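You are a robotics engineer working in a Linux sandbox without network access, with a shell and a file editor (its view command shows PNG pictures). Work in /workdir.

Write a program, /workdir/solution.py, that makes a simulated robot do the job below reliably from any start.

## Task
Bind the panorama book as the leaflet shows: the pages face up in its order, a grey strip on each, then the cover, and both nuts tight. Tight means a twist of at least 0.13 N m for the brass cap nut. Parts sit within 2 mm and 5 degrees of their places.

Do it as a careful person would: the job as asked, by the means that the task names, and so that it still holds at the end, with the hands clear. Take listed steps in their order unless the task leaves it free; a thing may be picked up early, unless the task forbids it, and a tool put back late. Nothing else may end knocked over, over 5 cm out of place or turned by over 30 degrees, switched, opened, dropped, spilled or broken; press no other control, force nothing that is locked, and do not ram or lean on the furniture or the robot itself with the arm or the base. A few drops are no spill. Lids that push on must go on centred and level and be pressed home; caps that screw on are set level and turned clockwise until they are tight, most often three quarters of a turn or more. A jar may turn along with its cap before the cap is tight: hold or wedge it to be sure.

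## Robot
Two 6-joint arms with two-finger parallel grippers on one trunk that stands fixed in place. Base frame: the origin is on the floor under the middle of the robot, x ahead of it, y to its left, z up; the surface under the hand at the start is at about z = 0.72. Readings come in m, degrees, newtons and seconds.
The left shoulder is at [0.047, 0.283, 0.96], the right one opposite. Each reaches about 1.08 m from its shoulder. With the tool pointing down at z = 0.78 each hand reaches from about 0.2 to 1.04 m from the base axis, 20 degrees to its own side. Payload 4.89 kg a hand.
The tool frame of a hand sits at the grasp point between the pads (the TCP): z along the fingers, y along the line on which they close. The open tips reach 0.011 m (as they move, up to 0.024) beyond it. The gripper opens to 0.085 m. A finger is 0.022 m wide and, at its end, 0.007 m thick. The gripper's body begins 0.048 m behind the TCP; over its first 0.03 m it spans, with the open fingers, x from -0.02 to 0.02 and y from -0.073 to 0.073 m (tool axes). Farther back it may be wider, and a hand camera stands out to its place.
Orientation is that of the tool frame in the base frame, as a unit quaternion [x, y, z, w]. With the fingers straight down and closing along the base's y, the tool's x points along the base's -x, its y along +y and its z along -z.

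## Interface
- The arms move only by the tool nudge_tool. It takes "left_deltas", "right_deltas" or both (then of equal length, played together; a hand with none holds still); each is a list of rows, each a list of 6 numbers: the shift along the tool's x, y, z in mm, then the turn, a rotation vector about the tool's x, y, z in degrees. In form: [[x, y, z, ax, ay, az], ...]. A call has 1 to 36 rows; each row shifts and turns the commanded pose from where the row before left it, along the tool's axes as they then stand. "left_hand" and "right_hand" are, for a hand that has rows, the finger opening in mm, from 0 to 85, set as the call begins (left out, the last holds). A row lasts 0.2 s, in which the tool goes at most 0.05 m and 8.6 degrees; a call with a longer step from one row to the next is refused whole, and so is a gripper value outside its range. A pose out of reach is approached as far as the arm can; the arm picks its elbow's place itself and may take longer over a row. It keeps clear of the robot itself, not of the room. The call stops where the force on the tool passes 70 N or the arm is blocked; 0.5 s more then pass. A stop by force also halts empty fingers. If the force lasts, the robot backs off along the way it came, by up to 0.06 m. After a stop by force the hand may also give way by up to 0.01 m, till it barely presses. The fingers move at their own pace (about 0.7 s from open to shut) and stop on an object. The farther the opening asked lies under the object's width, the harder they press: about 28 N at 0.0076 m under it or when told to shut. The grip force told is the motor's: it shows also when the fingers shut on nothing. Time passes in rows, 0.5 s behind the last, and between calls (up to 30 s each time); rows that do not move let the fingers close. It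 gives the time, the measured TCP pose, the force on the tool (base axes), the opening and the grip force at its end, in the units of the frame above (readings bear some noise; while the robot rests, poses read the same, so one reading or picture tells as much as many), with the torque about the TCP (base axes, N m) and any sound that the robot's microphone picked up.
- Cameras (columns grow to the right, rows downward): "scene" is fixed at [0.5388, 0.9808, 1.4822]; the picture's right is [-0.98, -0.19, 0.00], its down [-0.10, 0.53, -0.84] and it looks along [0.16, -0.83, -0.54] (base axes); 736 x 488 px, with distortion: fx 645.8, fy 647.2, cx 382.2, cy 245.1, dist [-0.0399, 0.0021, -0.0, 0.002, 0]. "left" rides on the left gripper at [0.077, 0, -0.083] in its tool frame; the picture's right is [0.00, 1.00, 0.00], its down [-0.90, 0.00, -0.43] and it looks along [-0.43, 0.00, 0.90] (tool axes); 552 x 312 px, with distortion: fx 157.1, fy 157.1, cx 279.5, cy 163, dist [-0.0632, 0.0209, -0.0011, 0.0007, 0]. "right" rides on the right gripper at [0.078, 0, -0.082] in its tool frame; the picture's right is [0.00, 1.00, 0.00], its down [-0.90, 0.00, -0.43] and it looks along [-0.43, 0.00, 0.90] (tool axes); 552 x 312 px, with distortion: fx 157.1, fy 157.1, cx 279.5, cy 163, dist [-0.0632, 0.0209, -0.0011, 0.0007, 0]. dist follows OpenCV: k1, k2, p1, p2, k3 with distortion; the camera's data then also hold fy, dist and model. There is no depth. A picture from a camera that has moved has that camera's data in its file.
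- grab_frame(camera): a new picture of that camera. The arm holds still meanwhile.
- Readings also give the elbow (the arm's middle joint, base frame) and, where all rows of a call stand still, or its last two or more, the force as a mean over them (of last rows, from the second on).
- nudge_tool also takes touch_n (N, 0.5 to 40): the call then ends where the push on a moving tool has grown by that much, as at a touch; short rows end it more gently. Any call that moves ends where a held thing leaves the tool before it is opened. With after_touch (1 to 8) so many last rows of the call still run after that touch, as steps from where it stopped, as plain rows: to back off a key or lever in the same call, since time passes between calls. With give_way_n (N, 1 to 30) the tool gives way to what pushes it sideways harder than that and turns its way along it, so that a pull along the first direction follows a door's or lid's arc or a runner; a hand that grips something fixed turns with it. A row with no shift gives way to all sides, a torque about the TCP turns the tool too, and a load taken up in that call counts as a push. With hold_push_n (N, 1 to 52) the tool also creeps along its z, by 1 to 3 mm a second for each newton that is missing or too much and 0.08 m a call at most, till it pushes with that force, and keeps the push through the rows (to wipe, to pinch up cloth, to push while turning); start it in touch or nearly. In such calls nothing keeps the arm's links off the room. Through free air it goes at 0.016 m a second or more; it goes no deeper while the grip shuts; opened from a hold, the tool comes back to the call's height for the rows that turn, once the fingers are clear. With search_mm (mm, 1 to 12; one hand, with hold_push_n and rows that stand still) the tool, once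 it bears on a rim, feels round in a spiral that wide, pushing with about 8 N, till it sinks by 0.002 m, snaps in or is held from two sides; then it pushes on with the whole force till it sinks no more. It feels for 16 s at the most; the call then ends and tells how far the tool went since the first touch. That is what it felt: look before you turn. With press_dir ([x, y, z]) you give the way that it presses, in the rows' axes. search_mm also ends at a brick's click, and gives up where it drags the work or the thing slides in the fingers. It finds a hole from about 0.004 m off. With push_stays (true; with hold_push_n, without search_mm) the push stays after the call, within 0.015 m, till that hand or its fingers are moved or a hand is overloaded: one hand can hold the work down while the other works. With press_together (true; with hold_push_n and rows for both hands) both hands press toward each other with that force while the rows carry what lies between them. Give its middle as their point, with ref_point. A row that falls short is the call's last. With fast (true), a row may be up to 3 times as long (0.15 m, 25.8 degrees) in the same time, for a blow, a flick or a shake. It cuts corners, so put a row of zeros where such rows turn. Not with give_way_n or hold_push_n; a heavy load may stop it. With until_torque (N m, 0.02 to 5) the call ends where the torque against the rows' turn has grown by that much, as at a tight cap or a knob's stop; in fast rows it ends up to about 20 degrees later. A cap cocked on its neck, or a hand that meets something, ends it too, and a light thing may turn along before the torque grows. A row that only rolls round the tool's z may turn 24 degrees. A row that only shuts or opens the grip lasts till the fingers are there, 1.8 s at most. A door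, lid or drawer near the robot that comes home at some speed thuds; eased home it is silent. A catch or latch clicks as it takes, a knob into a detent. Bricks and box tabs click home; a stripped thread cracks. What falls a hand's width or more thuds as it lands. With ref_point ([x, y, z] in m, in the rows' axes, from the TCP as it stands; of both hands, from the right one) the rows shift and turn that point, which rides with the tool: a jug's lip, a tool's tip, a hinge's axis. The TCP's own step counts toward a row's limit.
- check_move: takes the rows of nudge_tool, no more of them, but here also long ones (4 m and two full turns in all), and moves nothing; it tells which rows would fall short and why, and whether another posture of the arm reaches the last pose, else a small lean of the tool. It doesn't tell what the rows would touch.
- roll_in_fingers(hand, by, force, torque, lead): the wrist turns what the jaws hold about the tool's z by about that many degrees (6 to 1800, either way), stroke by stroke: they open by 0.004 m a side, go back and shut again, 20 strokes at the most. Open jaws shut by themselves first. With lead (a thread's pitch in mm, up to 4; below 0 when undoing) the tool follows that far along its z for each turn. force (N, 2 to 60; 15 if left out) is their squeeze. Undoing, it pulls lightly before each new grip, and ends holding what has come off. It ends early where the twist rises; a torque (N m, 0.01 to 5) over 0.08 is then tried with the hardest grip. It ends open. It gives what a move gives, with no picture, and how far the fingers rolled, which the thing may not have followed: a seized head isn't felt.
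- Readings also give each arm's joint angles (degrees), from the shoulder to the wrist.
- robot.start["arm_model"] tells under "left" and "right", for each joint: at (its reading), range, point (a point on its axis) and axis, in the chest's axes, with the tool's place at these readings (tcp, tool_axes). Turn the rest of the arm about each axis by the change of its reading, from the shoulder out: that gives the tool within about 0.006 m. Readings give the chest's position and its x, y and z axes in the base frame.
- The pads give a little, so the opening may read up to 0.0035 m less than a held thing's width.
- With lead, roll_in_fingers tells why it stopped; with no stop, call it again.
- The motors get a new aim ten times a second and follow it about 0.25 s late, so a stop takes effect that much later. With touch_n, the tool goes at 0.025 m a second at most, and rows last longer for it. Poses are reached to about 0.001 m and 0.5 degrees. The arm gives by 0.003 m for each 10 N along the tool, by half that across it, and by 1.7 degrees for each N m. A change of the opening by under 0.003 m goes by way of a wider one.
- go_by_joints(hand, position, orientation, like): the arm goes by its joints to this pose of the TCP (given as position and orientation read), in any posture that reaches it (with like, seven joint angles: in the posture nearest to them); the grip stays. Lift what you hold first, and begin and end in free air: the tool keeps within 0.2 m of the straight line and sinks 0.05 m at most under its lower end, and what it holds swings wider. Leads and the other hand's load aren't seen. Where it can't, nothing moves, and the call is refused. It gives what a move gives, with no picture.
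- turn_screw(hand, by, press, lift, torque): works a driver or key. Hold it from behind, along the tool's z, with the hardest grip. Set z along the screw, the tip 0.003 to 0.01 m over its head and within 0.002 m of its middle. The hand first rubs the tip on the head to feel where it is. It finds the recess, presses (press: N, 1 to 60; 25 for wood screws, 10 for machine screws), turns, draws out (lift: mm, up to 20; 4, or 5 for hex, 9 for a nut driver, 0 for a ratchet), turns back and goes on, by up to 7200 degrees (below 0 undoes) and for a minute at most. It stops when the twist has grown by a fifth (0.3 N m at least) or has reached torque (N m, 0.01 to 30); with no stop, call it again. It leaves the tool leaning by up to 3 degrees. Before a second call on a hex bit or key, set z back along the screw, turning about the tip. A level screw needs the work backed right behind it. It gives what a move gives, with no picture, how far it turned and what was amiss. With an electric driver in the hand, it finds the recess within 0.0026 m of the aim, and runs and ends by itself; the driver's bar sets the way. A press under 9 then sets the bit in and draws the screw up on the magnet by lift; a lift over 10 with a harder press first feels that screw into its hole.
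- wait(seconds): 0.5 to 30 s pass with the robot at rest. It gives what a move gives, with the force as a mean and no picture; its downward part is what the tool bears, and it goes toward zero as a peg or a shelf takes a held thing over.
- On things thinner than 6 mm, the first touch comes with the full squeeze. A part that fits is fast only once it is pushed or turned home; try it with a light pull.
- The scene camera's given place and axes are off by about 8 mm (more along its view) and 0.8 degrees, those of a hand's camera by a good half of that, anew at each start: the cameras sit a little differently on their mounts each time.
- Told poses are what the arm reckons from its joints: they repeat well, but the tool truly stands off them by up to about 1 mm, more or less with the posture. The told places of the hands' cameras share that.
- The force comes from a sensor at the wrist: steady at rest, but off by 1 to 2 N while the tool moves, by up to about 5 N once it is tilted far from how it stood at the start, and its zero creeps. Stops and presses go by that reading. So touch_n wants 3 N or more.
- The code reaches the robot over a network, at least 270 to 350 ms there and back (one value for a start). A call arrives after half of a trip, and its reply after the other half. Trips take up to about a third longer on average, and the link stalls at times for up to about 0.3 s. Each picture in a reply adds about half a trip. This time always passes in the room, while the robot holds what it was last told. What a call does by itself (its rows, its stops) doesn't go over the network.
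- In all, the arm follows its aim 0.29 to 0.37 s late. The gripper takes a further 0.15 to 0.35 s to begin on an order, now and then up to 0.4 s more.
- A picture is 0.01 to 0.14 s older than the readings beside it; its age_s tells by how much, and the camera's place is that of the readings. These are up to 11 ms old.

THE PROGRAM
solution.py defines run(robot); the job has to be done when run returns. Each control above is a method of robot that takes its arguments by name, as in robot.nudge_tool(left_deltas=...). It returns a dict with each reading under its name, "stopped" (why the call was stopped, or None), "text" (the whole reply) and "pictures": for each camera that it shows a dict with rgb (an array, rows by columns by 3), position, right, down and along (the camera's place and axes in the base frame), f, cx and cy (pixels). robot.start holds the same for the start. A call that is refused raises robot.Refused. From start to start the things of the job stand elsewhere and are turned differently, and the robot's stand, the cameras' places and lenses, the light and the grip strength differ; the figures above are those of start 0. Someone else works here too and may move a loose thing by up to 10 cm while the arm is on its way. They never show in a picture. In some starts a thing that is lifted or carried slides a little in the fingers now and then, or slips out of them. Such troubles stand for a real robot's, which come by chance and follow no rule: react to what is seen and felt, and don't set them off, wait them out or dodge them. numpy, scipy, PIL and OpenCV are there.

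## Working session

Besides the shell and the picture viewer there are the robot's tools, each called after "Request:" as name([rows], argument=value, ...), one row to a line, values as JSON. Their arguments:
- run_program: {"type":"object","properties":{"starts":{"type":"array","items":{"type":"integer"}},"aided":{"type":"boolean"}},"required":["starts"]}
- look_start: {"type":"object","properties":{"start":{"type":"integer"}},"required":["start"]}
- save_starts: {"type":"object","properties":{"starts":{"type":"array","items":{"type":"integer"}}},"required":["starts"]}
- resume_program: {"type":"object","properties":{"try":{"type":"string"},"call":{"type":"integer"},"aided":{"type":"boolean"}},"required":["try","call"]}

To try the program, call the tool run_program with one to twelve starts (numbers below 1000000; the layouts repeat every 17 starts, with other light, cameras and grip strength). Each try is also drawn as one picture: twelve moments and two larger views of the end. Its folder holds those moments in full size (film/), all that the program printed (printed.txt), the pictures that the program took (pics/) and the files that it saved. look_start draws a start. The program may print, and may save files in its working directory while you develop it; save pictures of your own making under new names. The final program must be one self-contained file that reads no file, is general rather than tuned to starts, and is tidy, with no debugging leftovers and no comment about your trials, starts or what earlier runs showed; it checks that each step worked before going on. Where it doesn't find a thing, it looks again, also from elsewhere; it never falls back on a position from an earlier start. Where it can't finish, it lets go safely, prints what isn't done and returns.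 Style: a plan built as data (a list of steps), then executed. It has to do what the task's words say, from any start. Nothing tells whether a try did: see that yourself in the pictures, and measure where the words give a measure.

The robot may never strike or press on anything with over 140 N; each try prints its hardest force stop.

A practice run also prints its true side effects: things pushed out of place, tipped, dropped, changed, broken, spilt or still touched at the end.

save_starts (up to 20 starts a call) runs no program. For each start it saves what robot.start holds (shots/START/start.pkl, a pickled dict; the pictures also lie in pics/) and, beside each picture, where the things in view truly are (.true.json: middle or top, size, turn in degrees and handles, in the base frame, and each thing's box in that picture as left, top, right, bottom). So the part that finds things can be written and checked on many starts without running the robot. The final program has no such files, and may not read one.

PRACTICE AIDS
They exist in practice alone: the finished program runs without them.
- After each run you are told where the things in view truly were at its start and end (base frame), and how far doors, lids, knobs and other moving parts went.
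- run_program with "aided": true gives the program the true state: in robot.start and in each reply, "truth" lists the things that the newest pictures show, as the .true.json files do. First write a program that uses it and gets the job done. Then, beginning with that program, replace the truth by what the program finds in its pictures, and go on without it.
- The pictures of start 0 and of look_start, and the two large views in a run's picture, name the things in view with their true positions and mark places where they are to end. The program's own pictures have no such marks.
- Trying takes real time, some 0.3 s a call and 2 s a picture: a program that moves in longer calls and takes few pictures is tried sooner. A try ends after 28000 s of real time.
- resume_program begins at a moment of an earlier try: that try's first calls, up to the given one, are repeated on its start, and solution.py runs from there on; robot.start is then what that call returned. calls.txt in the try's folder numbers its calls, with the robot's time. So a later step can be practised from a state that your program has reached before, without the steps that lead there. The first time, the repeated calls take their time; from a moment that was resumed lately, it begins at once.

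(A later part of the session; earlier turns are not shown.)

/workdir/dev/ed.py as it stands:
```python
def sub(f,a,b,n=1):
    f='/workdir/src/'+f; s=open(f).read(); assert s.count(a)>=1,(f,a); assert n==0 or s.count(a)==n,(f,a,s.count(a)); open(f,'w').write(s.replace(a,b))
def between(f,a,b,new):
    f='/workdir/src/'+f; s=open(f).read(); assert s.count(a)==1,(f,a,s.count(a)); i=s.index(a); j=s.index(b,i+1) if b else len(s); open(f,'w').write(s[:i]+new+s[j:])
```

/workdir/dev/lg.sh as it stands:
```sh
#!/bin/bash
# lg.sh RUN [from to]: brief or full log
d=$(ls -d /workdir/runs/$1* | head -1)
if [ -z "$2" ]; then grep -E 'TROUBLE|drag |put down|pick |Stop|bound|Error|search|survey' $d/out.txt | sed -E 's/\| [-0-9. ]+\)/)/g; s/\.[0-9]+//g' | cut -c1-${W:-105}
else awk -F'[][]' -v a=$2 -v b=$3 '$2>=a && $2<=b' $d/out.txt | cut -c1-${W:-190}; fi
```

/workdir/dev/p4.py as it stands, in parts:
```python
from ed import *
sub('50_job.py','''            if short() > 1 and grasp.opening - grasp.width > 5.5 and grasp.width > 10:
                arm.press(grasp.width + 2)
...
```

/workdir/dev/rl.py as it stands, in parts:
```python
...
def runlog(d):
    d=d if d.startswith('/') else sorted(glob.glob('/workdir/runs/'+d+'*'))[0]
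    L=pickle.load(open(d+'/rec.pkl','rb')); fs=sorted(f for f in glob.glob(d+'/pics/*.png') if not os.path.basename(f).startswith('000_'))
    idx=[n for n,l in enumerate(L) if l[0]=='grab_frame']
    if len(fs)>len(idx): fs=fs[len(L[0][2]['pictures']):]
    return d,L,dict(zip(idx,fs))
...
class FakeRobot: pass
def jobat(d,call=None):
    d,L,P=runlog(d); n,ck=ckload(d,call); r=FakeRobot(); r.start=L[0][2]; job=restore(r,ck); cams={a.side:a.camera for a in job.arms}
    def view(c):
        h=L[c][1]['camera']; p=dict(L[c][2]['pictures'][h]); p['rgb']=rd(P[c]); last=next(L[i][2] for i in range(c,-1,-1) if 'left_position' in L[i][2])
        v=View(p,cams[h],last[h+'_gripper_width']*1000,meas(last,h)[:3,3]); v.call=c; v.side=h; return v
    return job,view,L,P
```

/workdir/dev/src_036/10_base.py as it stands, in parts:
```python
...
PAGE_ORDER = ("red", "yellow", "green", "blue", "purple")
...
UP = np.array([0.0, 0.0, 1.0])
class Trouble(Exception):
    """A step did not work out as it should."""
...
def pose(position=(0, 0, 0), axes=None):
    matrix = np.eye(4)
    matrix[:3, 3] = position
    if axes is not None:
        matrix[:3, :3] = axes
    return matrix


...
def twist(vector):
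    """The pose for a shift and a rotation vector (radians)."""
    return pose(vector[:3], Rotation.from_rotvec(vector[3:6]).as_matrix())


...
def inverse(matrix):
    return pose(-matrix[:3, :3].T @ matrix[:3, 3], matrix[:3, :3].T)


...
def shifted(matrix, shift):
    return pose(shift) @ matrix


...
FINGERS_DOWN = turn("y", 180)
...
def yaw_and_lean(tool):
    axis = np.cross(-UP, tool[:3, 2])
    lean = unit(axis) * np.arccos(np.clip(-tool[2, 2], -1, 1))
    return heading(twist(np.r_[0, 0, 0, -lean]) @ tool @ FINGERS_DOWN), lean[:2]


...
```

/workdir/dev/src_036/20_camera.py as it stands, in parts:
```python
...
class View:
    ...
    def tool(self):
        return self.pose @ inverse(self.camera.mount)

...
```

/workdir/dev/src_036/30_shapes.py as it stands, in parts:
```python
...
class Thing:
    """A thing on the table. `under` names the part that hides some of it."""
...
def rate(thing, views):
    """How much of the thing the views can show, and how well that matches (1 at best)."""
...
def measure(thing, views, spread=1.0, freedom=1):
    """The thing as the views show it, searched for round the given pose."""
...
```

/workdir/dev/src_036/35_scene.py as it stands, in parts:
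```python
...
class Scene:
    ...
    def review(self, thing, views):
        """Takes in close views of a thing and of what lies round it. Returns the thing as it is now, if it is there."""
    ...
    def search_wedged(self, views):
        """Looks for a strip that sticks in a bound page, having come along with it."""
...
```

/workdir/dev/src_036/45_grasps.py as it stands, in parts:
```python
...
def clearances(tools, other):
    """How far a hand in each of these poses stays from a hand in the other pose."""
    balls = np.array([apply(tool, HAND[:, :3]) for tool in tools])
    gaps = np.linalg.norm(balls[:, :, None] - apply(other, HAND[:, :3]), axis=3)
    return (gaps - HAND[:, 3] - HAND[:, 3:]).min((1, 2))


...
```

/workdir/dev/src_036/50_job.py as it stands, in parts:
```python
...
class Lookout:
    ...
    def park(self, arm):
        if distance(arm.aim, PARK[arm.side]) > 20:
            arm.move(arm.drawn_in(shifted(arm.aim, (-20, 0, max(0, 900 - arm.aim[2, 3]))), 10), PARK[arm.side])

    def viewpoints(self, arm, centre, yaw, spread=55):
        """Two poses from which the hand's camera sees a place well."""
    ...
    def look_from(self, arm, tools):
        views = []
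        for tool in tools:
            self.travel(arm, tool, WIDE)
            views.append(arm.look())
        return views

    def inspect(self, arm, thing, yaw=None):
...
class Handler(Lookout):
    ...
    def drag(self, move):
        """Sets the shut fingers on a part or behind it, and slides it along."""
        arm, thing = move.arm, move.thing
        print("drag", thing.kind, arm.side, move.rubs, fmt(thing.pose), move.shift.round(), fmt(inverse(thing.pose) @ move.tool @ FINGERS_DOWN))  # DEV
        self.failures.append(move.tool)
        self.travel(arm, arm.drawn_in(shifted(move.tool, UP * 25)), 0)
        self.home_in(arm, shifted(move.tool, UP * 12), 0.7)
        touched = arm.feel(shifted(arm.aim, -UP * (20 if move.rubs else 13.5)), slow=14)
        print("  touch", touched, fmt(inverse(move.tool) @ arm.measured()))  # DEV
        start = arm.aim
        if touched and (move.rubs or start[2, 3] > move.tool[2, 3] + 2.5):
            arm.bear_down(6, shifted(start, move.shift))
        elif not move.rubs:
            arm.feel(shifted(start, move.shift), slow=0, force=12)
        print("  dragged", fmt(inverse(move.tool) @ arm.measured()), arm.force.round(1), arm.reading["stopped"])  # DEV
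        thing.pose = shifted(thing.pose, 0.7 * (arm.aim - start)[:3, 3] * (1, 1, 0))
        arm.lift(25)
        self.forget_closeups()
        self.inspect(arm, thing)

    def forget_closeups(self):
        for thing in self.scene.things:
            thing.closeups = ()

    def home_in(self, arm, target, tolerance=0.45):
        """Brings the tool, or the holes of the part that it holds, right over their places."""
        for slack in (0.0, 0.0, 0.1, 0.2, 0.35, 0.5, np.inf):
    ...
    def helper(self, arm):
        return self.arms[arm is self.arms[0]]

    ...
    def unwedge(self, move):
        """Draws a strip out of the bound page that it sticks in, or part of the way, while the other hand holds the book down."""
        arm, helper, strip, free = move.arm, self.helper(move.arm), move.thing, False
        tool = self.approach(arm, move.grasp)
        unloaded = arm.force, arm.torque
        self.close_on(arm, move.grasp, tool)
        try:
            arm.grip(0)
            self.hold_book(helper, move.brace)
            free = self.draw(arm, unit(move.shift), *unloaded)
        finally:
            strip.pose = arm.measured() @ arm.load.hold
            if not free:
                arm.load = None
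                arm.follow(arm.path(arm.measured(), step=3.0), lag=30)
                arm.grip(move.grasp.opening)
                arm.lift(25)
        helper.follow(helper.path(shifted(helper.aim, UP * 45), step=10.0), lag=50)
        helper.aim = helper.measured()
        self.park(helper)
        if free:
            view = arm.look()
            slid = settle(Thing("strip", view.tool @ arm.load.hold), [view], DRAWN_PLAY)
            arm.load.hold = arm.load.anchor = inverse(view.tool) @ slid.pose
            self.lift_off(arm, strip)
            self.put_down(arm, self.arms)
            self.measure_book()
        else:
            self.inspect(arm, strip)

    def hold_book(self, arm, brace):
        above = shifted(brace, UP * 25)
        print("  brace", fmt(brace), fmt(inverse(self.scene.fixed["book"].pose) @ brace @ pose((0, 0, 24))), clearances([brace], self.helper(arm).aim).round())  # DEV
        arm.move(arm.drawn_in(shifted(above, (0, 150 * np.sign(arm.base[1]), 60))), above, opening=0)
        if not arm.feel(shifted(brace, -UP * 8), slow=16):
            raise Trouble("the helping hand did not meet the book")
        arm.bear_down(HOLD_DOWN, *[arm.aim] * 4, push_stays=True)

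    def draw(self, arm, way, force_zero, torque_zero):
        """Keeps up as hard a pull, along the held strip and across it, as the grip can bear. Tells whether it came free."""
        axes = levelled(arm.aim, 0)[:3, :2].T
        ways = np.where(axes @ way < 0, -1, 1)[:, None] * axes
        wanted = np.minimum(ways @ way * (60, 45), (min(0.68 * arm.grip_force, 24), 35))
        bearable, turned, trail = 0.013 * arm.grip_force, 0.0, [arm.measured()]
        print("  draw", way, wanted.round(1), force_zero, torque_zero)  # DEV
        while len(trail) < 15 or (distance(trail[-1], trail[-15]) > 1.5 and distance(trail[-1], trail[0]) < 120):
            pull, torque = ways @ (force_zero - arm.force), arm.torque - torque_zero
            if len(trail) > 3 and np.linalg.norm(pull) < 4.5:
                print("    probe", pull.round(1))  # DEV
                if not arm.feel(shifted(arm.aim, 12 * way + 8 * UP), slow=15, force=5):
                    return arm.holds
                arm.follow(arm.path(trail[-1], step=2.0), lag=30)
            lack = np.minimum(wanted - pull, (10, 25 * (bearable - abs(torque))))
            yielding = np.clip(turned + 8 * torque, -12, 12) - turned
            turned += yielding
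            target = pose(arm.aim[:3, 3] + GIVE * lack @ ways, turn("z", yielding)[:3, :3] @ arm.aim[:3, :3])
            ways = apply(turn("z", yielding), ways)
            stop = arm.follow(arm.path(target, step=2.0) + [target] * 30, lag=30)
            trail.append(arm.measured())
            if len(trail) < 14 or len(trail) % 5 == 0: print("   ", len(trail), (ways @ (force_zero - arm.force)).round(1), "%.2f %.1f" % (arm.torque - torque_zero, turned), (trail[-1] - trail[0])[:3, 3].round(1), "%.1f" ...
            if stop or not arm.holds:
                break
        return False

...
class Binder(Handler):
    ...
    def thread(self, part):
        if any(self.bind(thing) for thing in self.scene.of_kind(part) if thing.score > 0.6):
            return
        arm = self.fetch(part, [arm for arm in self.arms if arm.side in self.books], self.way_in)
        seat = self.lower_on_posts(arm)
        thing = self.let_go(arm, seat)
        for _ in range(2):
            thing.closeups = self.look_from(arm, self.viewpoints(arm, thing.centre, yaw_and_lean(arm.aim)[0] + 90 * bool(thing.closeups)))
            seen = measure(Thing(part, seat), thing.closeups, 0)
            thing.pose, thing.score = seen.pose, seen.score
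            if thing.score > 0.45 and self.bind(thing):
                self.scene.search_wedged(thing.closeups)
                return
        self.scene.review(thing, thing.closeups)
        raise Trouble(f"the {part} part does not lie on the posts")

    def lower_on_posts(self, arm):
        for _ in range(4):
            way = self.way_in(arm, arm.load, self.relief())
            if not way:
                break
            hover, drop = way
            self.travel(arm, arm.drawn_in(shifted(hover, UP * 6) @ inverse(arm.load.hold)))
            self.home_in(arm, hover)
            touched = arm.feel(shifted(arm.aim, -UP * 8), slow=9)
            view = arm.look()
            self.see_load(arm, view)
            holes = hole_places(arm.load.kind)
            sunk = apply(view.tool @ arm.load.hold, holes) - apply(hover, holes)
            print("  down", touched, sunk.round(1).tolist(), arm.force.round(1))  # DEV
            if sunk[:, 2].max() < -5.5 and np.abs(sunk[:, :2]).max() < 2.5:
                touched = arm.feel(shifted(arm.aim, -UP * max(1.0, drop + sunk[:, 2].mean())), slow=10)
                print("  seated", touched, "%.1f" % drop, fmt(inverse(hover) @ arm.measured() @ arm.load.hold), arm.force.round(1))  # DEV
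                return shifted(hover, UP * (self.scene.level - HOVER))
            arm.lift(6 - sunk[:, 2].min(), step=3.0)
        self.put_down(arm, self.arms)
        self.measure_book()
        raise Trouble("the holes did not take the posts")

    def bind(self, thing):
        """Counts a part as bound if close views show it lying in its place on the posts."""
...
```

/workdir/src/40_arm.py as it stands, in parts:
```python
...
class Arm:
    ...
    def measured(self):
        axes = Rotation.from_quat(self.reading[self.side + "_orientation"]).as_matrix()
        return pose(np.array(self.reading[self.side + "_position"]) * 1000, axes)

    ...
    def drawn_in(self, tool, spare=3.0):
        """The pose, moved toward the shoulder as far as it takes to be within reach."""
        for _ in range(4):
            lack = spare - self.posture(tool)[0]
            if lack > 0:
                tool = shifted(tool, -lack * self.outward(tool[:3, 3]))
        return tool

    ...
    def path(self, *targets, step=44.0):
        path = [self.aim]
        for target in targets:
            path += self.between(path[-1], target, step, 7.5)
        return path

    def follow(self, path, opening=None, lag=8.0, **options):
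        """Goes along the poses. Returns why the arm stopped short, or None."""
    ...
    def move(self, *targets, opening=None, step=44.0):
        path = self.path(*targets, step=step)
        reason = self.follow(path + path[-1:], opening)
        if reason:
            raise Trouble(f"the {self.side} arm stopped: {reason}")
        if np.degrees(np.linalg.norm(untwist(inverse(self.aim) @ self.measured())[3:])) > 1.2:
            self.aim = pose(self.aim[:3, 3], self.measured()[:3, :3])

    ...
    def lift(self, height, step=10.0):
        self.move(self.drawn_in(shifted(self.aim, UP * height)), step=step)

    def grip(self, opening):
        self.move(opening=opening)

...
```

```bash
cd /workdir/dev; python3 - <<'E'
from ed import *
sub('50_job.py','''                arm.grip(move.grasp.opening)
                arm.lift(25)
        helper.follow(helper.path(shifted(helper.aim, UP * 45), step=10.0), lag=50)
        helper.aim = helper.measured()
        self.park(helper)
        if free:
''','''                arm.grip(move.grasp.opening)
            helper.follow(helper.path(*self.way_to_book(helper, move.brace)[::-1], step=10.0), lag=50)
            helper.aim = helper.measured()
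        self.park(helper)
        if free:
''')
sub('50_job.py','''        else:
            self.inspect(arm, strip)

    def hold_book(self, arm, brace):
        above = shifted(brace, UP * 25)
''','''        else:
            arm.lift(25)
            self.inspect(arm, strip)

    def way_to_book(self, arm, brace):
        """The poses by which the helping hand comes in from its own side."""
        return [arm.drawn_in(shifted(brace, (0, 150 * np.sign(arm.base[1]), 85))), shifted(brace, UP * 25)]

    def hold_book(self, arm, brace):
''')
sub('50_job.py','''        arm.move(arm.drawn_in(shifted(above, (0, 150 * np.sign(arm.base[1]), 60))), above, opening=0)
''','''        arm.move(*self.way_to_book(arm, brace), opening=0)
''')
sub('50_job.py','''            if stop or not arm.holds:
                break
''','''            if stop or not arm.holds or clearances(trail[-1:], self.helper(arm).aim)[0] < 8:
                break
''')
between('50_job.py','        for _ in range(2):\n            thing.closeups = self.look_from','    def lower_on_posts','''        yaw, views = yaw_and_lean(arm.aim)[0], []
        for turned in (0, 90):
            thing.closeups = self.look_from(arm, self.viewpoints(arm, thing.centre, yaw + turned))
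            views += thing.closeups
            if thing in self.scene.things:
                seen = measure(Thing(part, seat), thing.closeups, 0)
                thing.pose, thing.score = seen.pose, seen.score
                if thing.score > 0.45 and self.bind(thing) and part not in PAGE_ORDER:
                    break
        if thing in self.scene.things:
            self.scene.review(thing, thing.closeups)
            raise Trouble(f"the {part} part does not lie on the posts")
        self.scene.search_wedged(views)

''')
E
sed -n '/def thread/,/def lower_on/p' ../src/50_job.py; for s in 73 71 74 68 61 62 65 67 76 70 64 66; do echo == $s; grep "wedged?" ../runs/036_start$s/out.txt | cut -c1-130 | head -4; done
```

```text
    def thread(self, part):
        if any(self.bind(thing) for thing in self.scene.of_kind(part) if thing.score > 0.6):
            return
        arm = self.fetch(part, [arm for arm in self.arms if arm.side in self.books], self.way_in)
        seat = self.lower_on_posts(arm)
        thing = self.let_go(arm, seat)
        yaw, views = yaw_and_lean(arm.aim)[0], []
        for turned in (0, 90):
            thing.closeups = self.look_from(arm, self.viewpoints(arm, thing.centre, yaw + turned))
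            views += thing.closeups
            if thing in self.scene.things:
                seen = measure(Thing(part, seat), thing.closeups, 0)
                thing.pose, thing.score = seen.pose, seen.score
                if thing.score > 0.45 and self.bind(thing) and part not in PAGE_ORDER:
                    break
        if thing in self.scene.things:
            self.scene.review(thing, thing.closeups)
            raise Trouble(f"the {part} part does not lie on the posts")
        self.scene.search_wedged(views)

    def lower_on_posts(self, arm):
== 73
== 71
== 74
== 68
[199]    wedged? yellow 0.41 0.51 0.43 [827. -75. 749.]
[199]    wedged? green 0.41 0.60 0.45 [827. -77. 754.]
[203]    wedged? red 0.15 0.27 0.47 [832. -76. 743.]
[203]    wedged? yellow 0.38 0.40 0.47 [829. -77. 749.]
== 61
== 62
== 65
== 67
== 76
== 70
== 64
[202]    wedged? green 0.42 0.50 0.43 [803. -99. 755.]
[207]    wedged? red 0.33 0.31 0.30 [ 784. -102.  744.]
[207]    wedged? yellow 0.42 0.43 0.05 [ 753. -125.  749.]
[207]    wedged? green 0.41 0.57 0.30 [ 783. -107.  755.]
== 66
[249]    wedged? red 0.51 0.53 0.12 [900. -45. 743.]
[249]    wedged? red 0.32 0.21 0.27 [893. -75. 743.]
[249]    wedged? yellow 0.51 0.54 0.17 [897. -44. 748.]
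[249]    wedged? green 0.51 0.45 0.17 [897. -46. 754.]
```

```bash
cd /workdir/dev; python3 - <<'E'
from ed import *
between('50_job.py','        yaw, views = yaw_and_lean(arm.aim)[0], []','    def lower_on_posts','''        yaw = yaw_and_lean(arm.aim)[0]
        views = self.look_from(arm, self.viewpoints(arm, thing.centre, yaw))
        bound = self.check_seat(thing, seat, views)
        if not bound or part in PAGE_ORDER:
            across = self.look_from(arm, self.viewpoints(arm, thing.centre, yaw + 90))
            if not bound and not self.check_seat(thing, seat, across):
                self.scene.review(thing, across)
                raise Trouble(f"the {part} part does not lie on the posts")
            views += across
        self.scene.search_wedged(views)

    def check_seat(self, thing, seat, views):
        seen = measure(Thing(thing.kind, seat), views, 0)
        thing.pose, thing.score, thing.closeups = seen.pose, seen.score, tuple(views)
        return thing.score > 0.45 and self.bind(thing)

''')
E
./lg.sh 036_start64 340 392 | grep -v "held\|wedged?" | cut -c1-170; ./lg.sh 036_start61 60 110 | grep -v "held\|wedged?\|home" | cut -c1-170;  ./lg.sh 036_start65 395 440 | cut -c1-170
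```

```text
[340]     home [[-0.2, -1.0, -0.1], [0.3, -1.0, -0.2]]
[342]     home [[0.1, -1.5, 0.3], [0.1, -1.5, -0.0]]
[344]     home [[0.4, -0.1, 0.5], [0.6, -0.1, 0.2]]
[346]   down True [[-0.0, 0.7, -4.2], [0.2, 0.7, -4.8]] [ 0.4 -0.1  1.6]
[349]     home [[0.5, 1.5, 5.4], [0.3, 1.5, 5.9]]
[351]     home [[0.3, 0.1, -0.7], [0.1, 0.1, -0.3]]
[353]   down True [[-0.1, 0.7, -6.2], [-0.0, 0.8, -5.7]] [0.  0.3 1.3]
[354]   seated True 17.8 (-0.1 0.6 -6.6 | 0.2 -0.5 -0.0) [-0.5  0.3  0.9]
[365]   seat [ 3.1  1.1 14.9] 0.56
[365]   seat [ 3.2 90.4 14.9] 0.56
[365] TROUBLE the strip part does not lie on the posts
[366]   seat [ 0.7 43.7 20.4] 0.84
[366]   seat [  0.8 133.6  20.4] 0.84
[366]   moves [('str', -92, 'r', 'g', -0.4), ('str', -92, 'l', 'g', 1.2)]
[366] pick strip right (859.3 -92.2 778.8 | -0.5 -1.4 -89.5) 0.84 cost 1.7 w 16/26 False (-36.9 0.0 23.6 | -0.0 8.0 -0.0)
[369]   last look (-0.4 -0.0 0.0 | 0.0 -0.0 -0.1) 1.00 0.86
[372]   no touch (-0.9 0.5 -0.7 | 0.1 0.0 -0.0) growth 0.5
[373]   grip 15.9 16.6 (-0.9 0.5 -0.7 | 0.1 0.0 -0.0) [0.5 0.2 0.9]
[377]     home [[-0.4, 0.0, 6.5], [-0.4, 0.0, 6.2]]
[379]     home [[-0.3, 0.2, 0.2], [-0.2, 0.2, 0.3]]
[381]   down False [[-0.4, -0.6, -6.9], [-0.2, -0.6, -7.3]] [0.3 0.5 1.2]
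[382]   seated False 17.9 (-1.7 -0.1 -17.5 | -0.2 0.2 -0.1) [0.4 0.5 1.4]
[388]   seat [ 0.  90.3  0.2] 0.77
[388]   seat [0.1 0.3 0.2] 0.77
[388] == step thread purple
[388]   moves [('pur', 213, 'l', 'g', -0.3), ('pur', 213, 'r', 'g', 0.3)]
[61]   touch False (0.3 1.6 1.0 | 0.2 0.4 0.2)
[62]   dragged (0.1 26.2 -6.9 | 0.2 0.4 0.2) [1.5 0.4 3. ] None
[67] inspect l red [922.  92. 723.] -> [([920.3, 93.3, 722.8], 0, 0.94)]
[67]   moves [('red', 93, 'l', 'g', 2.3), ('red', 93, 'r', 'd', 12.3), ('red', 93, 'r', 'g', 15.1)]
[67] pick red left (920.3 93.3 720.0 | 0.0 0.0 77.8) 0.94 cost 1.4 w 56/66 True (-0.0 0.0 19.8 | -0.0 -0.0 0.0)
[69]   last look (-0.2 -0.3 0.0 | 0.0 0.0 -0.0) 1.00 0.92
[71]   touch (-0.1 1.4 2.7 | 0.1 0.1 -0.0) growth 2.4
[72]   press (0.2 0.4 3.1 | 0.1 0.1 -0.0) [0.1 0.1 3.7] short -0.7
[73]   grip 51.5 5.9 (0.3 -0.1 -2.1 | 0.1 0.1 -0.0) [ 1.7 -0.2  5.7]
[74] TROUBLE the fingers missed the red part
[75]   moves [('red', 93, 'l', 'g', 7.8), ('red', 93, 'r', 'd', 12.3), ('red', 93, 'r', 'g', 17.1)]
[79] inspect l red [920.  93. 723.] -> [([917.4, 94.1, 722.8], 0, 0.93)]
[79]   moves [('red', 94, 'l', 'g', 4.6), ('red', 94, 'r', 'd', 12.5), ('red', 94, 'r', 'g', 16.8)]
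[79] pick red left (917.4 94.1 720.0 | 0.0 0.0 77.9) 0.93 cost 1.6 w 56/66 True (-15.0 0.0 19.8 | -0.0 -0.0 0.0)
[81]   last look (-0.4 -0.2 0.0 | 0.0 0.0 0.0) 1.00 0.91
[83]   touch (0.2 -0.0 2.9 | -0.0 -0.2 -0.0) growth 2.4
[84]   press (0.1 -0.1 3.0 | -0.0 -0.2 -0.0) [-0.8  1.1  3.9] short -0.5
[85]   grip 52.0 6.1 (-0.2 0.4 -2.0 | -0.1 -0.1 -0.0) [ 1.3 -0.5  5.8]
[86] TROUBLE the fingers missed the red part
[87]   moves [('red', 94, 'l', 'g', 9.3), ('red', 94, 'r', 'd', 12.5), ('red', 94, 'r', 'g', 18.8)]
[91] inspect l red [917.  94. 723.] -> [([913.3, 95.4, 722.8], 0, 0.94)]
[91]   moves [('red', 95, 'l', 'g', 6.2), ('red', 95, 'r', 'd', 12.6), ('red', 95, 'r', 'g', 18.5)]
[91] pick red left (913.3 95.4 720.0 | 0.0 0.0 77.6) 0.94 cost 1.2 w 38/48 True (15.0 -9.0 24.7 | 0.0 -0.0 0.0)
[93]   last look (-0.2 -0.1 0.0 | 0.0 0.0 -0.0) 0.91 0.90
[95]   touch (0.3 0.7 2.0 | -0.2 0.0 -0.2) growth 1.4
[96]   press (0.1 0.3 2.1 | -0.2 0.0 -0.2) [0.9 0.3 3.6] short -0.6
[97]   grip 38.1 22.5 (0.2 0.3 0.5 | -0.2 0.0 -0.2) [ 0.4 -0.7  4. ]
[395]   seat [0.2 0.2 0.5] 1.18
[395] == step screw 0
[395]   moves [('nut', -131, 'r', 'g', -0.2), ('nut', 30, 'l', 'g', -0.1), ('nut', 30, 'r', 'g', -0.0), ('nut', -131, 'l', 'g', 6.2)]
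[399]    nut gap 1.2 ['0.935 0.30', '0.935 0.00', '0.898 -0.52', '0.898 0.30']
[399] inspect r nut [ 829. -132.  726.] -> [([829.3, -131.5, 725.7], 0, 0.98)]
[399]   moves [('nut', -131, 'r', 'g', -1.2), ('nut', 30, 'l', 'g', -0.1), ('nut', 30, 'r', 'g', -0.0), ('nut', -131, 'l', 'g', 6.2)]
[399] pick nut right (829.3 -131.5 720.0 | 0.0 0.0 3.3) 0.98 cost 0.0 w 18/28 False (-0.0 -0.0 27.2 | 0.0 -0.0 0.0)
[401]   last look (-2.0 0.8 0.0 | 0.0 0.0 0.0) 1.00 0.96
[404]   no touch (-0.9 0.3 -0.0 | -0.3 -0.1 0.1) growth 0.6
[405]   grip 18.0 24.8 (-0.9 0.3 0.1 | -0.3 -0.1 0.1) [ 0.6  0.6 -0.1]
[407]     held (1.3 -0.1 0.0 | 0.0 0.0 0.0) (1.3 0.3 0.0 | 0.0 0.0 0.0) met 6 8 0.92
[409]     held (2.4 0.3 0.0 | 0.0 0.0 0.0) (2.4 0.4 -0.0 | 0.0 0.0 0.0) met 7 7 0.97
[409]     home [[-1.1, 0.4, 6.4]]
[411]     held (2.2 0.1 0.0 | 0.0 0.0 0.0) (2.5 0.4 0.0 | 0.0 0.0 0.0) met 6 6 0.94
[411]     home [[-0.7, -0.1, 0.5]]
[413]     held (2.4 0.1 -0.0 | 0.0 0.0 0.0) (2.4 0.3 0.0 | 0.0 0.0 0.0) met 9 9 0.92
[413]     home [[0.4, -0.2, -0.4]]
[413] TROUBLE the nut has slid in the fingers
[414] put down nut (668.0 38.6 728.0 | 0.0 0.0 90.0) roll 0 cost 3.8 (-0.0 -0.0 -0.0 | 0.0 -0.0 -90.0)
[416]     held (2.1 -0.2 0.0 | 0.0 0.0 0.0) (-4.4 -0.3 0.0 | 0.0 0.0 0.0) met 6 5 0.86
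[419]   moves [('nut', 38, 'l', 'g', -0.4), ('nut', 38, 'r', 'g', -0.3), ('nut', 30, 'l', 'g', -0.1), ('nut', 30, 'r', 'g', -0.0)]
[424]    nut gap 0.3 ['0.955 0.30', '0.955 0.02', '0.923 0.30', '0.923 -0.83']
[424] inspect l nut [668.  39. 734.] -> [([669.5, 38.9, 733.7], 0, 0.98)]
[424]   moves [('nut', 38, 'l', 'g', -1.4), ('nut', 38, 'r', 'g', -0.3), ('nut', 30, 'l', 'g', -0.1), ('nut', 30, 'r', 'g', -0.0)]
[424] pick nut left (669.5 38.9 728.0 | 0.0 0.0 95.2) 0.98 cost 0.0 w 18/28 False (-0.0 -0.0 27.2 | 0.0 -0.0 0.0)
[426]   last look (-0.3 -0.2 0.0 | 0.0 0.0 0.0) 1.00 0.89
[429]   no touch (-0.5 0.8 -0.5 | 0.3 0.1 0.2) growth 0.6
[430]   grip 17.6 28.2 (-0.5 0.9 -0.6 | 0.3 0.1 0.2) [-0.2 -0.3  0.3]
[432]     held (0.9 0.1 0.0 | 0.0 0.0 0.0) (0.9 0.2 0.0 | 0.0 0.0 0.0) met 8 7 0.86
[434]     held (-0.2 0.0 0.0 | 0.0 0.0 0.0) (0.2 0.6 0.0 | 0.0 0.0 0.0) met 6 5 0.95
[434]     home [[0.1, -0.9, 6.9]]
[436]     held (-0.0 -0.4 0.0 | 0.0 0.0 0.0) (0.4 -0.3 0.0 | 0.0 0.0 0.0) met 6 4 0.96
[436]     home [[0.1, 1.2, -0.3]]
[438]     held (0.2 0.3 0.0 | 0.0 0.0 0.0) (1.5 0.1 0.0 | 0.0 0.0 0.0) met 5 4 0.96
[438]     home [[-0.5, 0.6, -0.4]]
[440]     held (0.3 0.4 0.0 | 0.0 0.0 0.0) (0.4 0.7 0.0 | 0.0 0.0 0.0) met 8 7 0.95
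[440]     home [[0.3, -0.9, 0.8]]
```

```bash
cd /workdir/dev; ./lg.sh 036_start64 318 346 | grep -v "wedged?" | cut -c1-170; python3 rl.py truth 036_start64 325 332 340 346 353 360 | tr ')' '\n' | grep strip | head -40; python3 rl.py show 036_start64 324 328 334 340 353 360
```

```text
[318]   seated False 24.8 (0.6 0.9 -24.8 | 0.1 -0.3 -0.2) [-0.4 -0.2  0.8]
[324]   seat [0.8 0.  0.7] 0.93
[324] == step thread strip
[324]   moves [('str', -103, 'r', 'g', 0.0), ('str', 252, 'l', 'g', 0.0), ('str', 27, 'r', 'g', 0.4), ('str', -103, 'l', 'g', 0.4)]
[328] inspect r strip [ 567. -103.  747.] -> [([592.9, -85.3, 743.0], 7, 0.72)]
[328]   moves [('str', -85, 'r', 'g', -1.6), ('str', -85, 'l', 'g', -0.2), ('str', 252, 'l', 'g', 0.0), ('str', 25, 'r', 'g', 0.3)]
[328] pick strip right (592.7 -85.3 741.2 | 1.7 7.3 33.0) 0.72 cost 0.0 w 16/26 False (-0.0 -0.0 22.8 | -0.0 -0.0 0.0)
[330]   last look (1.6 -0.3 0.0 | -0.0 -0.0 0.0) 0.63 0.76
[333]   no touch (-0.4 -0.8 -0.2 | -0.2 0.3 -0.1) growth 0.5
[334]   grip 15.9 19.1 (-0.4 -0.8 -0.2 | -0.2 0.3 -0.1) [-0.1 -1.1  1.1]
[336]     held (0.1 -0.1 -0.0 | 0.1 0.0 -0.3) (19.1 -0.2 -0.3 | -0.1 1.4 -0.3) met 15 22 0.47
[338]     held (1.7 -0.2 -0.3 | 0.2 -0.2 -0.1) (15.6 -0.4 -1.6 | -4.2 -1.5 -0.2) met 18 23 0.53
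[338]     home [[-0.0, 1.7, 5.9], [-0.4, 1.7, 6.0]]
[340]     held (0.2 -0.1 -0.6 | 0.1 -0.1 -0.1) (15.3 -0.3 -0.8 | -3.3 -0.6 -0.2) met 20 23 0.53
[340]     home [[-0.2, -1.0, -0.1], [0.3, -1.0, -0.2]]
[342]     held (-0.2 0.0 -0.5 | -0.0 0.1 -0.3) (15.7 -0.2 -1.6 | -3.2 -0.3 -0.3) met 21 24 0.53
[342]     home [[0.1, -1.5, 0.3], [0.1, -1.5, -0.0]]
[344]     held (-0.3 0.1 -0.2 | -0.1 0.1 -0.4) (14.6 -0.3 0.3 | -6.0 0.4 -0.3) met 22 24 0.52
[344]     home [[0.4, -0.1, 0.5], [0.6, -0.1, 0.2]]
[346]     held (0.3 0.2 0.0 | -0.2 0.3 -0.5) (13.3 -0.1 0.8 | -4.6 2.3 -0.3) met 20 22 0.52
[346]   down True [[-0.0, 0.7, -4.2], [0.2, 0.7, -4.8]] [ 0.4 -0.1  1.6]
, ('strip', 640, 24, 737, 167, 6
, ('strip', 631, -62, 738, 33, 7
, ('strip', 860, -50, 756, -90, 0
, ('strip', 860, -50, 750, 90, 0
, ('strip', 860, -49, 745, -90, 0
, ('strip', 640, 24, 737, 167, 6
, ('strip', 631, -62, 738, 33, 7
, ('strip', 860, -50, 756, -90, 0
, ('strip', 860, -50, 750, 90, 0
, ('strip', 860, -49, 745, -90, 0
, ('strip', 640, 24, 737, 167, 6
, ('strip', 860, -7, 785, 90, 1
, ('strip', 860, -50, 756, -90, 0
, ('strip', 860, -50, 750, 90, 0
, ('strip', 860, -49, 745, -90, 0
, ('strip', 640, 24, 737, 167, 6
, ('strip', 860, -5, 780, 90, 1
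, ('strip', 860, -50, 756, -90, 0
, ('strip', 860, -50, 750, 90, 0
, ('strip', 860, -49, 745, -90, 0
, ('strip', 640, 24, 737, 167, 6
, ('strip', 860, -93, 780, -90, 2
, ('strip', 860, -50, 756, -90, 0
, ('strip', 860, -50, 750, 90, 0
, ('strip', 860, -49, 745, -90, 0
, ('strip', 640, 24, 737, 167, 6
, ('strip', 860, -93, 780, -90, 1
, ('strip', 860, -50, 756, -90, 0
, ('strip', 860, -50, 750, 90, 0
, ('strip', 860, -49, 745, -90, 0
```

View /workdir/v/a.png

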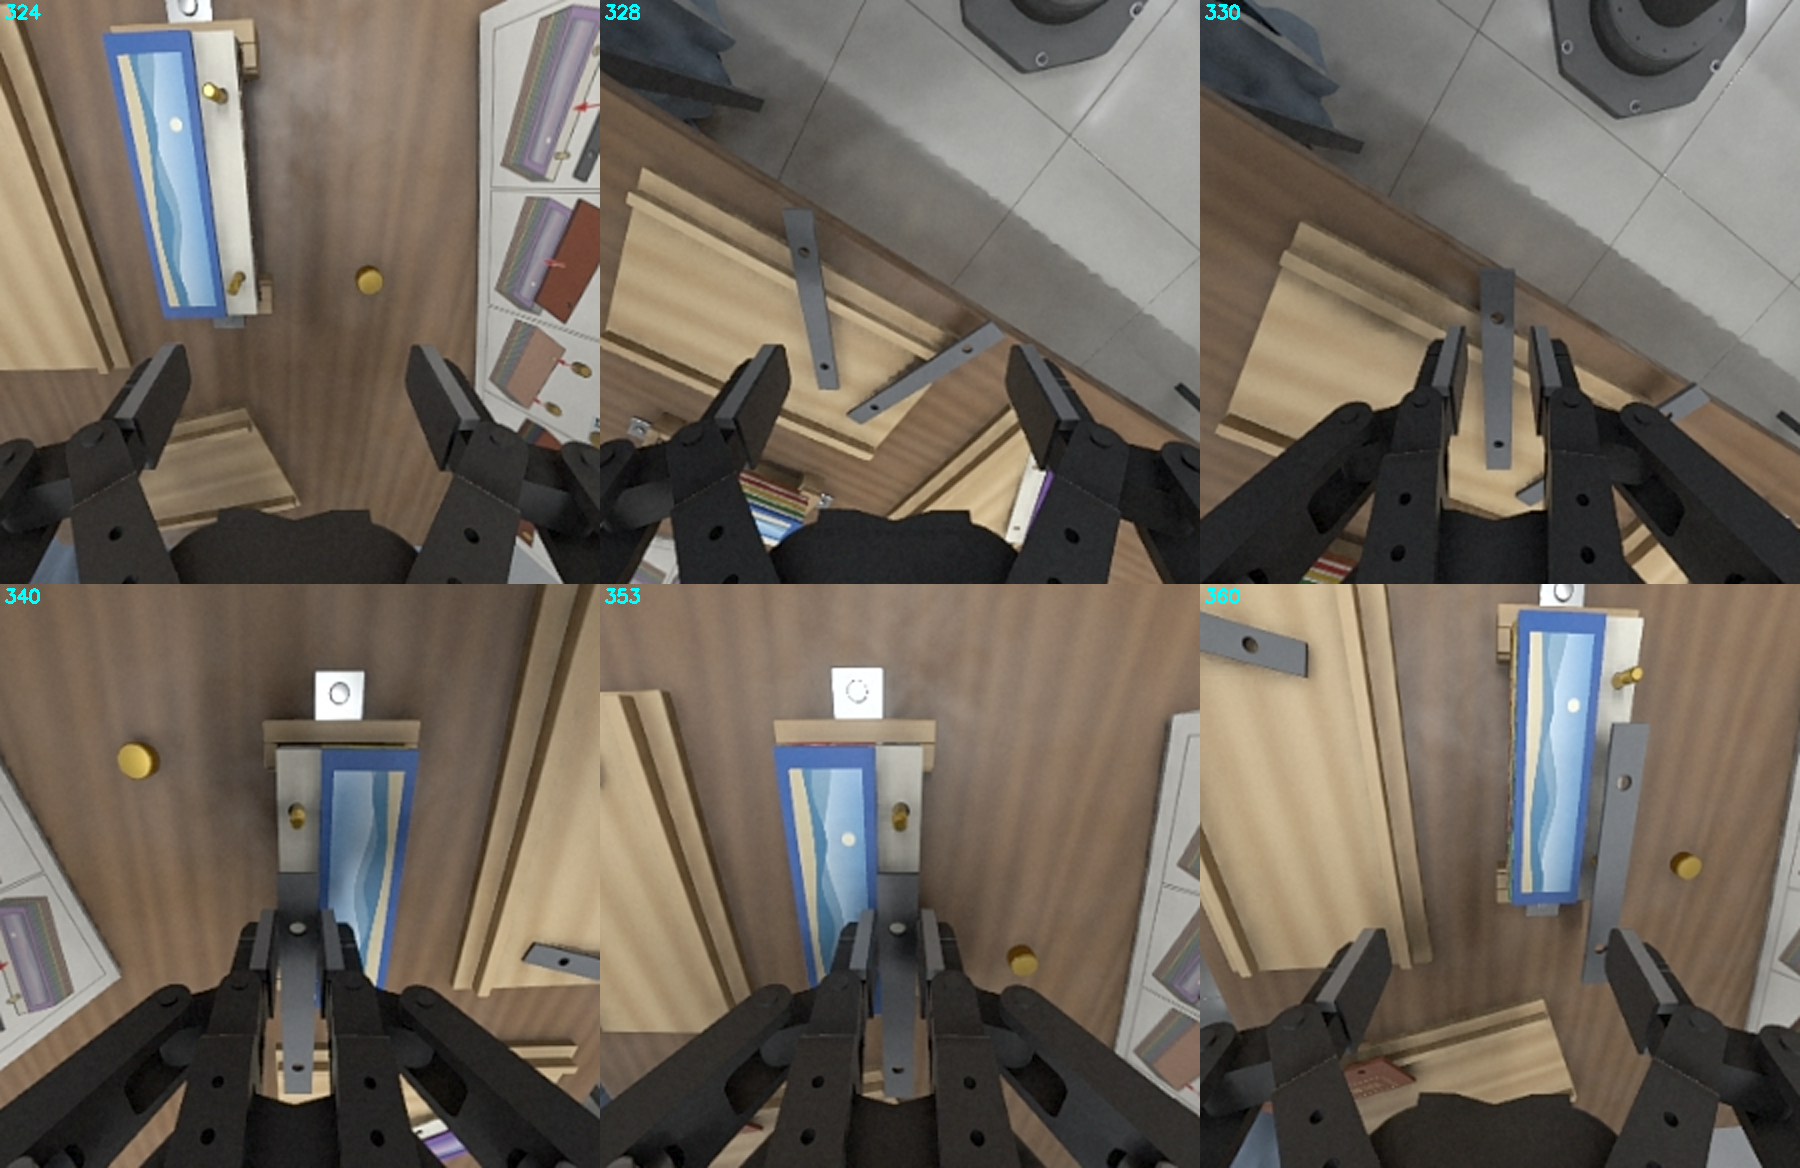

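```bash
cd /workdir/dev; python3 mk.py; cat > t43.py <<'E'
from rl import *
import re
def parse(s):
    v=np.array(list(map(float,re.findall(r'-?\d+\.\d+',s)))); return twist(np.r_[v[:3],np.radians(v[3:])])
for run in sys.argv[1:]:
    d,L,P=runlog(run); lines=open(d+'/out.txt').read().split('\n')
    for i,l in enumerate(lines):
        m=re.match(r'\[(\d+)\] pick (strip) (\w+) (\(.*?\)) .* (\(.*?\))$',l)
        if not m: continue
        nxt=next((x for x in lines[i+1:i+9] if ' held ' in x or 'TROUBLE' in x or 'brace' in x),'TROUBLE')
        if ' held ' not in nxt: continue
        c=int(re.match(r'\[(\d+)\]',nxt).group(1)); job,view,L,P=jobat(run,c); v=view(c)
        hold=inverse(parse(m.group(5))@inverse(FINGERS_DOWN)); start=v.tool@hold
        xs=np.arange(-60,61,3); sc=np.array([rate(Thing('strip',start@pose((x,0,0))),[v])[1] for x in xs])
        print(run[-2:],c,'at0 %.2f best %.2f x %d'%(sc[20],sc.max(),xs[sc.argmax()]),'| at ±9,±18,±30: ',sc[[17,23,14,26,10,30]].round(2))
E
python3 t43.py 036_start64 036_start68 036_start73 036_start74 036_start71 036_start62 030_start47
```

```text
64 94 at0 0.89 best 0.89 x 0 | at ±9,±18,±30:  [0.62 0.6  0.61 0.52 0.66 0.45]
64 146 at0 0.87 best 0.87 x 0 | at ±9,±18,±30:  [0.54 0.61 0.5  0.52 0.5  0.52]
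64 278 at0 0.87 best 0.87 x 0 | at ±9,±18,±30:  [0.56 0.67 0.52 0.53 0.58 0.56]
64 336 at0 0.48 best 0.82 x 42 | at ±9,±18,±30:  [0.44 0.52 0.39 0.52 0.34 0.56]
64 375 at0 0.71 best 0.71 x 0 | at ±9,±18,±30:  [0.71 0.57 0.65 0.52 0.64 0.56]
64 433 at0 0.86 best 0.86 x 0 | at ±9,±18,±30:  [0.58 0.68 0.52 0.64 0.44 0.63]
68 91 at0 0.79 best 0.79 x 0 | at ±9,±18,±30:  [0.66 0.67 0.66 0.65 0.47 0.65]
68 146 at0 0.75 best 0.75 x 0 | at ±9,±18,±30:  [0.58 0.48 0.58 0.41 0.61 0.32]
68 456 at0 0.85 best 0.85 x 0 | at ±9,±18,±30:  [0.55 0.69 0.46 0.65 0.5  0.53]
68 512 at0 0.85 best 0.85 x 0 | at ±9,±18,±30:  [0.55 0.58 0.5  0.55 0.4  0.52]
68 526 at0 0.84 best 0.84 x 0 | at ±9,±18,±30:  [0.58 0.63 0.46 0.5  0.41 0.43]
68 579 at0 0.82 best 0.82 x 0 | at ±9,±18,±30:  [0.52 0.49 0.45 0.53 0.4  0.54]
73 121 at0 0.89 best 0.89 x 0 | at ±9,±18,±30:  [0.58 0.59 0.52 0.59 0.45 0.49]
73 171 at0 0.82 best 0.82 x 0 | at ±9,±18,±30:  [0.66 0.7  0.59 0.6  0.59 0.48]
73 238 at0 0.87 best 0.87 x 0 | at ±9,±18,±30:  [0.64 0.56 0.52 0.51 0.45 0.46]
73 324 at0 0.85 best 0.88 x -3 | at ±9,±18,±30:  [0.66 0.59 0.56 0.51 0.5  0.43]
73 393 at0 0.66 best 0.66 x 0 | at ±9,±18,±30:  [0.42 0.44 0.3  0.39 0.25 0.36]
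74 92 at0 0.80 best 0.80 x 0 | at ±9,±18,±30:  [0.63 0.63 0.67 0.47 0.47 0.39]
74 153 at0 0.86 best 0.88 x -3 | at ±9,±18,±30:  [0.61 0.57 0.5  0.48 0.46 0.41]
74 203 at0 0.86 best 0.86 x 0 | at ±9,±18,±30:  [0.56 0.56 0.47 0.49 0.4  0.42]
74 232 at0 0.84 best 0.84 x 0 | at ±9,±18,±30:  [0.63 0.61 0.66 0.57 0.44 0.54]
74 341 at0 0.83 best 0.83 x 0 | at ±9,±18,±30:  [0.55 0.57 0.46 0.48 0.42 0.51]
74 479 at0 0.77 best 0.79 x -3 | at ±9,±18,±30:  [0.59 0.51 0.65 0.47 0.7  0.36]
71 99 at0 0.86 best 0.86 x 0 | at ±9,±18,±30:  [0.56 0.54 0.47 0.47 0.37 0.4 ]
71 162 at0 0.62 best 0.67 x -3 | at ±9,±18,±30:  [0.5  0.48 0.43 0.37 0.36 0.31]
71 215 at0 0.89 best 0.89 x 0 | at ±9,±18,±30:  [0.57 0.58 0.49 0.51 0.41 0.43]
71 276 at0 0.78 best 0.80 x -3 | at ±9,±18,±30:  [0.6  0.52 0.61 0.44 0.68 0.36]
62 89 at0 0.87 best 0.87 x 0 | at ±9,±18,±30:  [0.56 0.58 0.5  0.49 0.42 0.41]
62 151 at0 0.84 best 0.84 x 0 | at ±9,±18,±30:  [0.58 0.57 0.51 0.49 0.43 0.41]
62 165 at0 0.77 best 0.84 x -3 | at ±9,±18,±30:  [0.62 0.56 0.51 0.47 0.43 0.4 ]
62 216 at0 0.82 best 0.82 x 0 | at ±9,±18,±30:  [0.49 0.6  0.46 0.55 0.38 0.54]
62 295 at0 0.79 best 0.80 x 3 | at ±9,±18,±30:  [0.69 0.73 0.72 0.72 0.78 0.69]
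62 309 at0 0.68 best 0.68 x 0 | at ±9,±18,±30:  [0.43 0.43 0.4  0.35 0.34 0.29]
62 373 at0 0.75 best 0.75 x 0 | at ±9,±18,±30:  [0.5  0.49 0.45 0.4  0.35 0.32]
47 102 at0 0.87 best 0.87 x 0 | at ±9,±18,±30:  [0.66 0.6  0.62 0.5  0.67 0.4 ]
47 156 at0 0.89 best 0.89 x 0 | at ±9,±18,±30:  [0.58 0.62 0.51 0.52 0.54 0.54]
47 273 at0 0.89 best 0.89 x 0 | at ±9,±18,±30:  [0.55 0.63 0.56 0.58 0.64 0.6 ]
47 334 at0 0.53 best 0.81 x 33 | at ±9,±18,±30:  [0.49 0.52 0.49 0.59 0.42 0.6 ]
47 403 at0 0.79 best 0.79 x 0 | at ±9,±18,±30:  [0.67 0.55 0.64 0.46 0.63 0.37]
47 459 at0 0.88 best 0.88 x 0 | at ±9,±18,±30:  [0.6  0.71 0.54 0.65 0.46 0.65]
```

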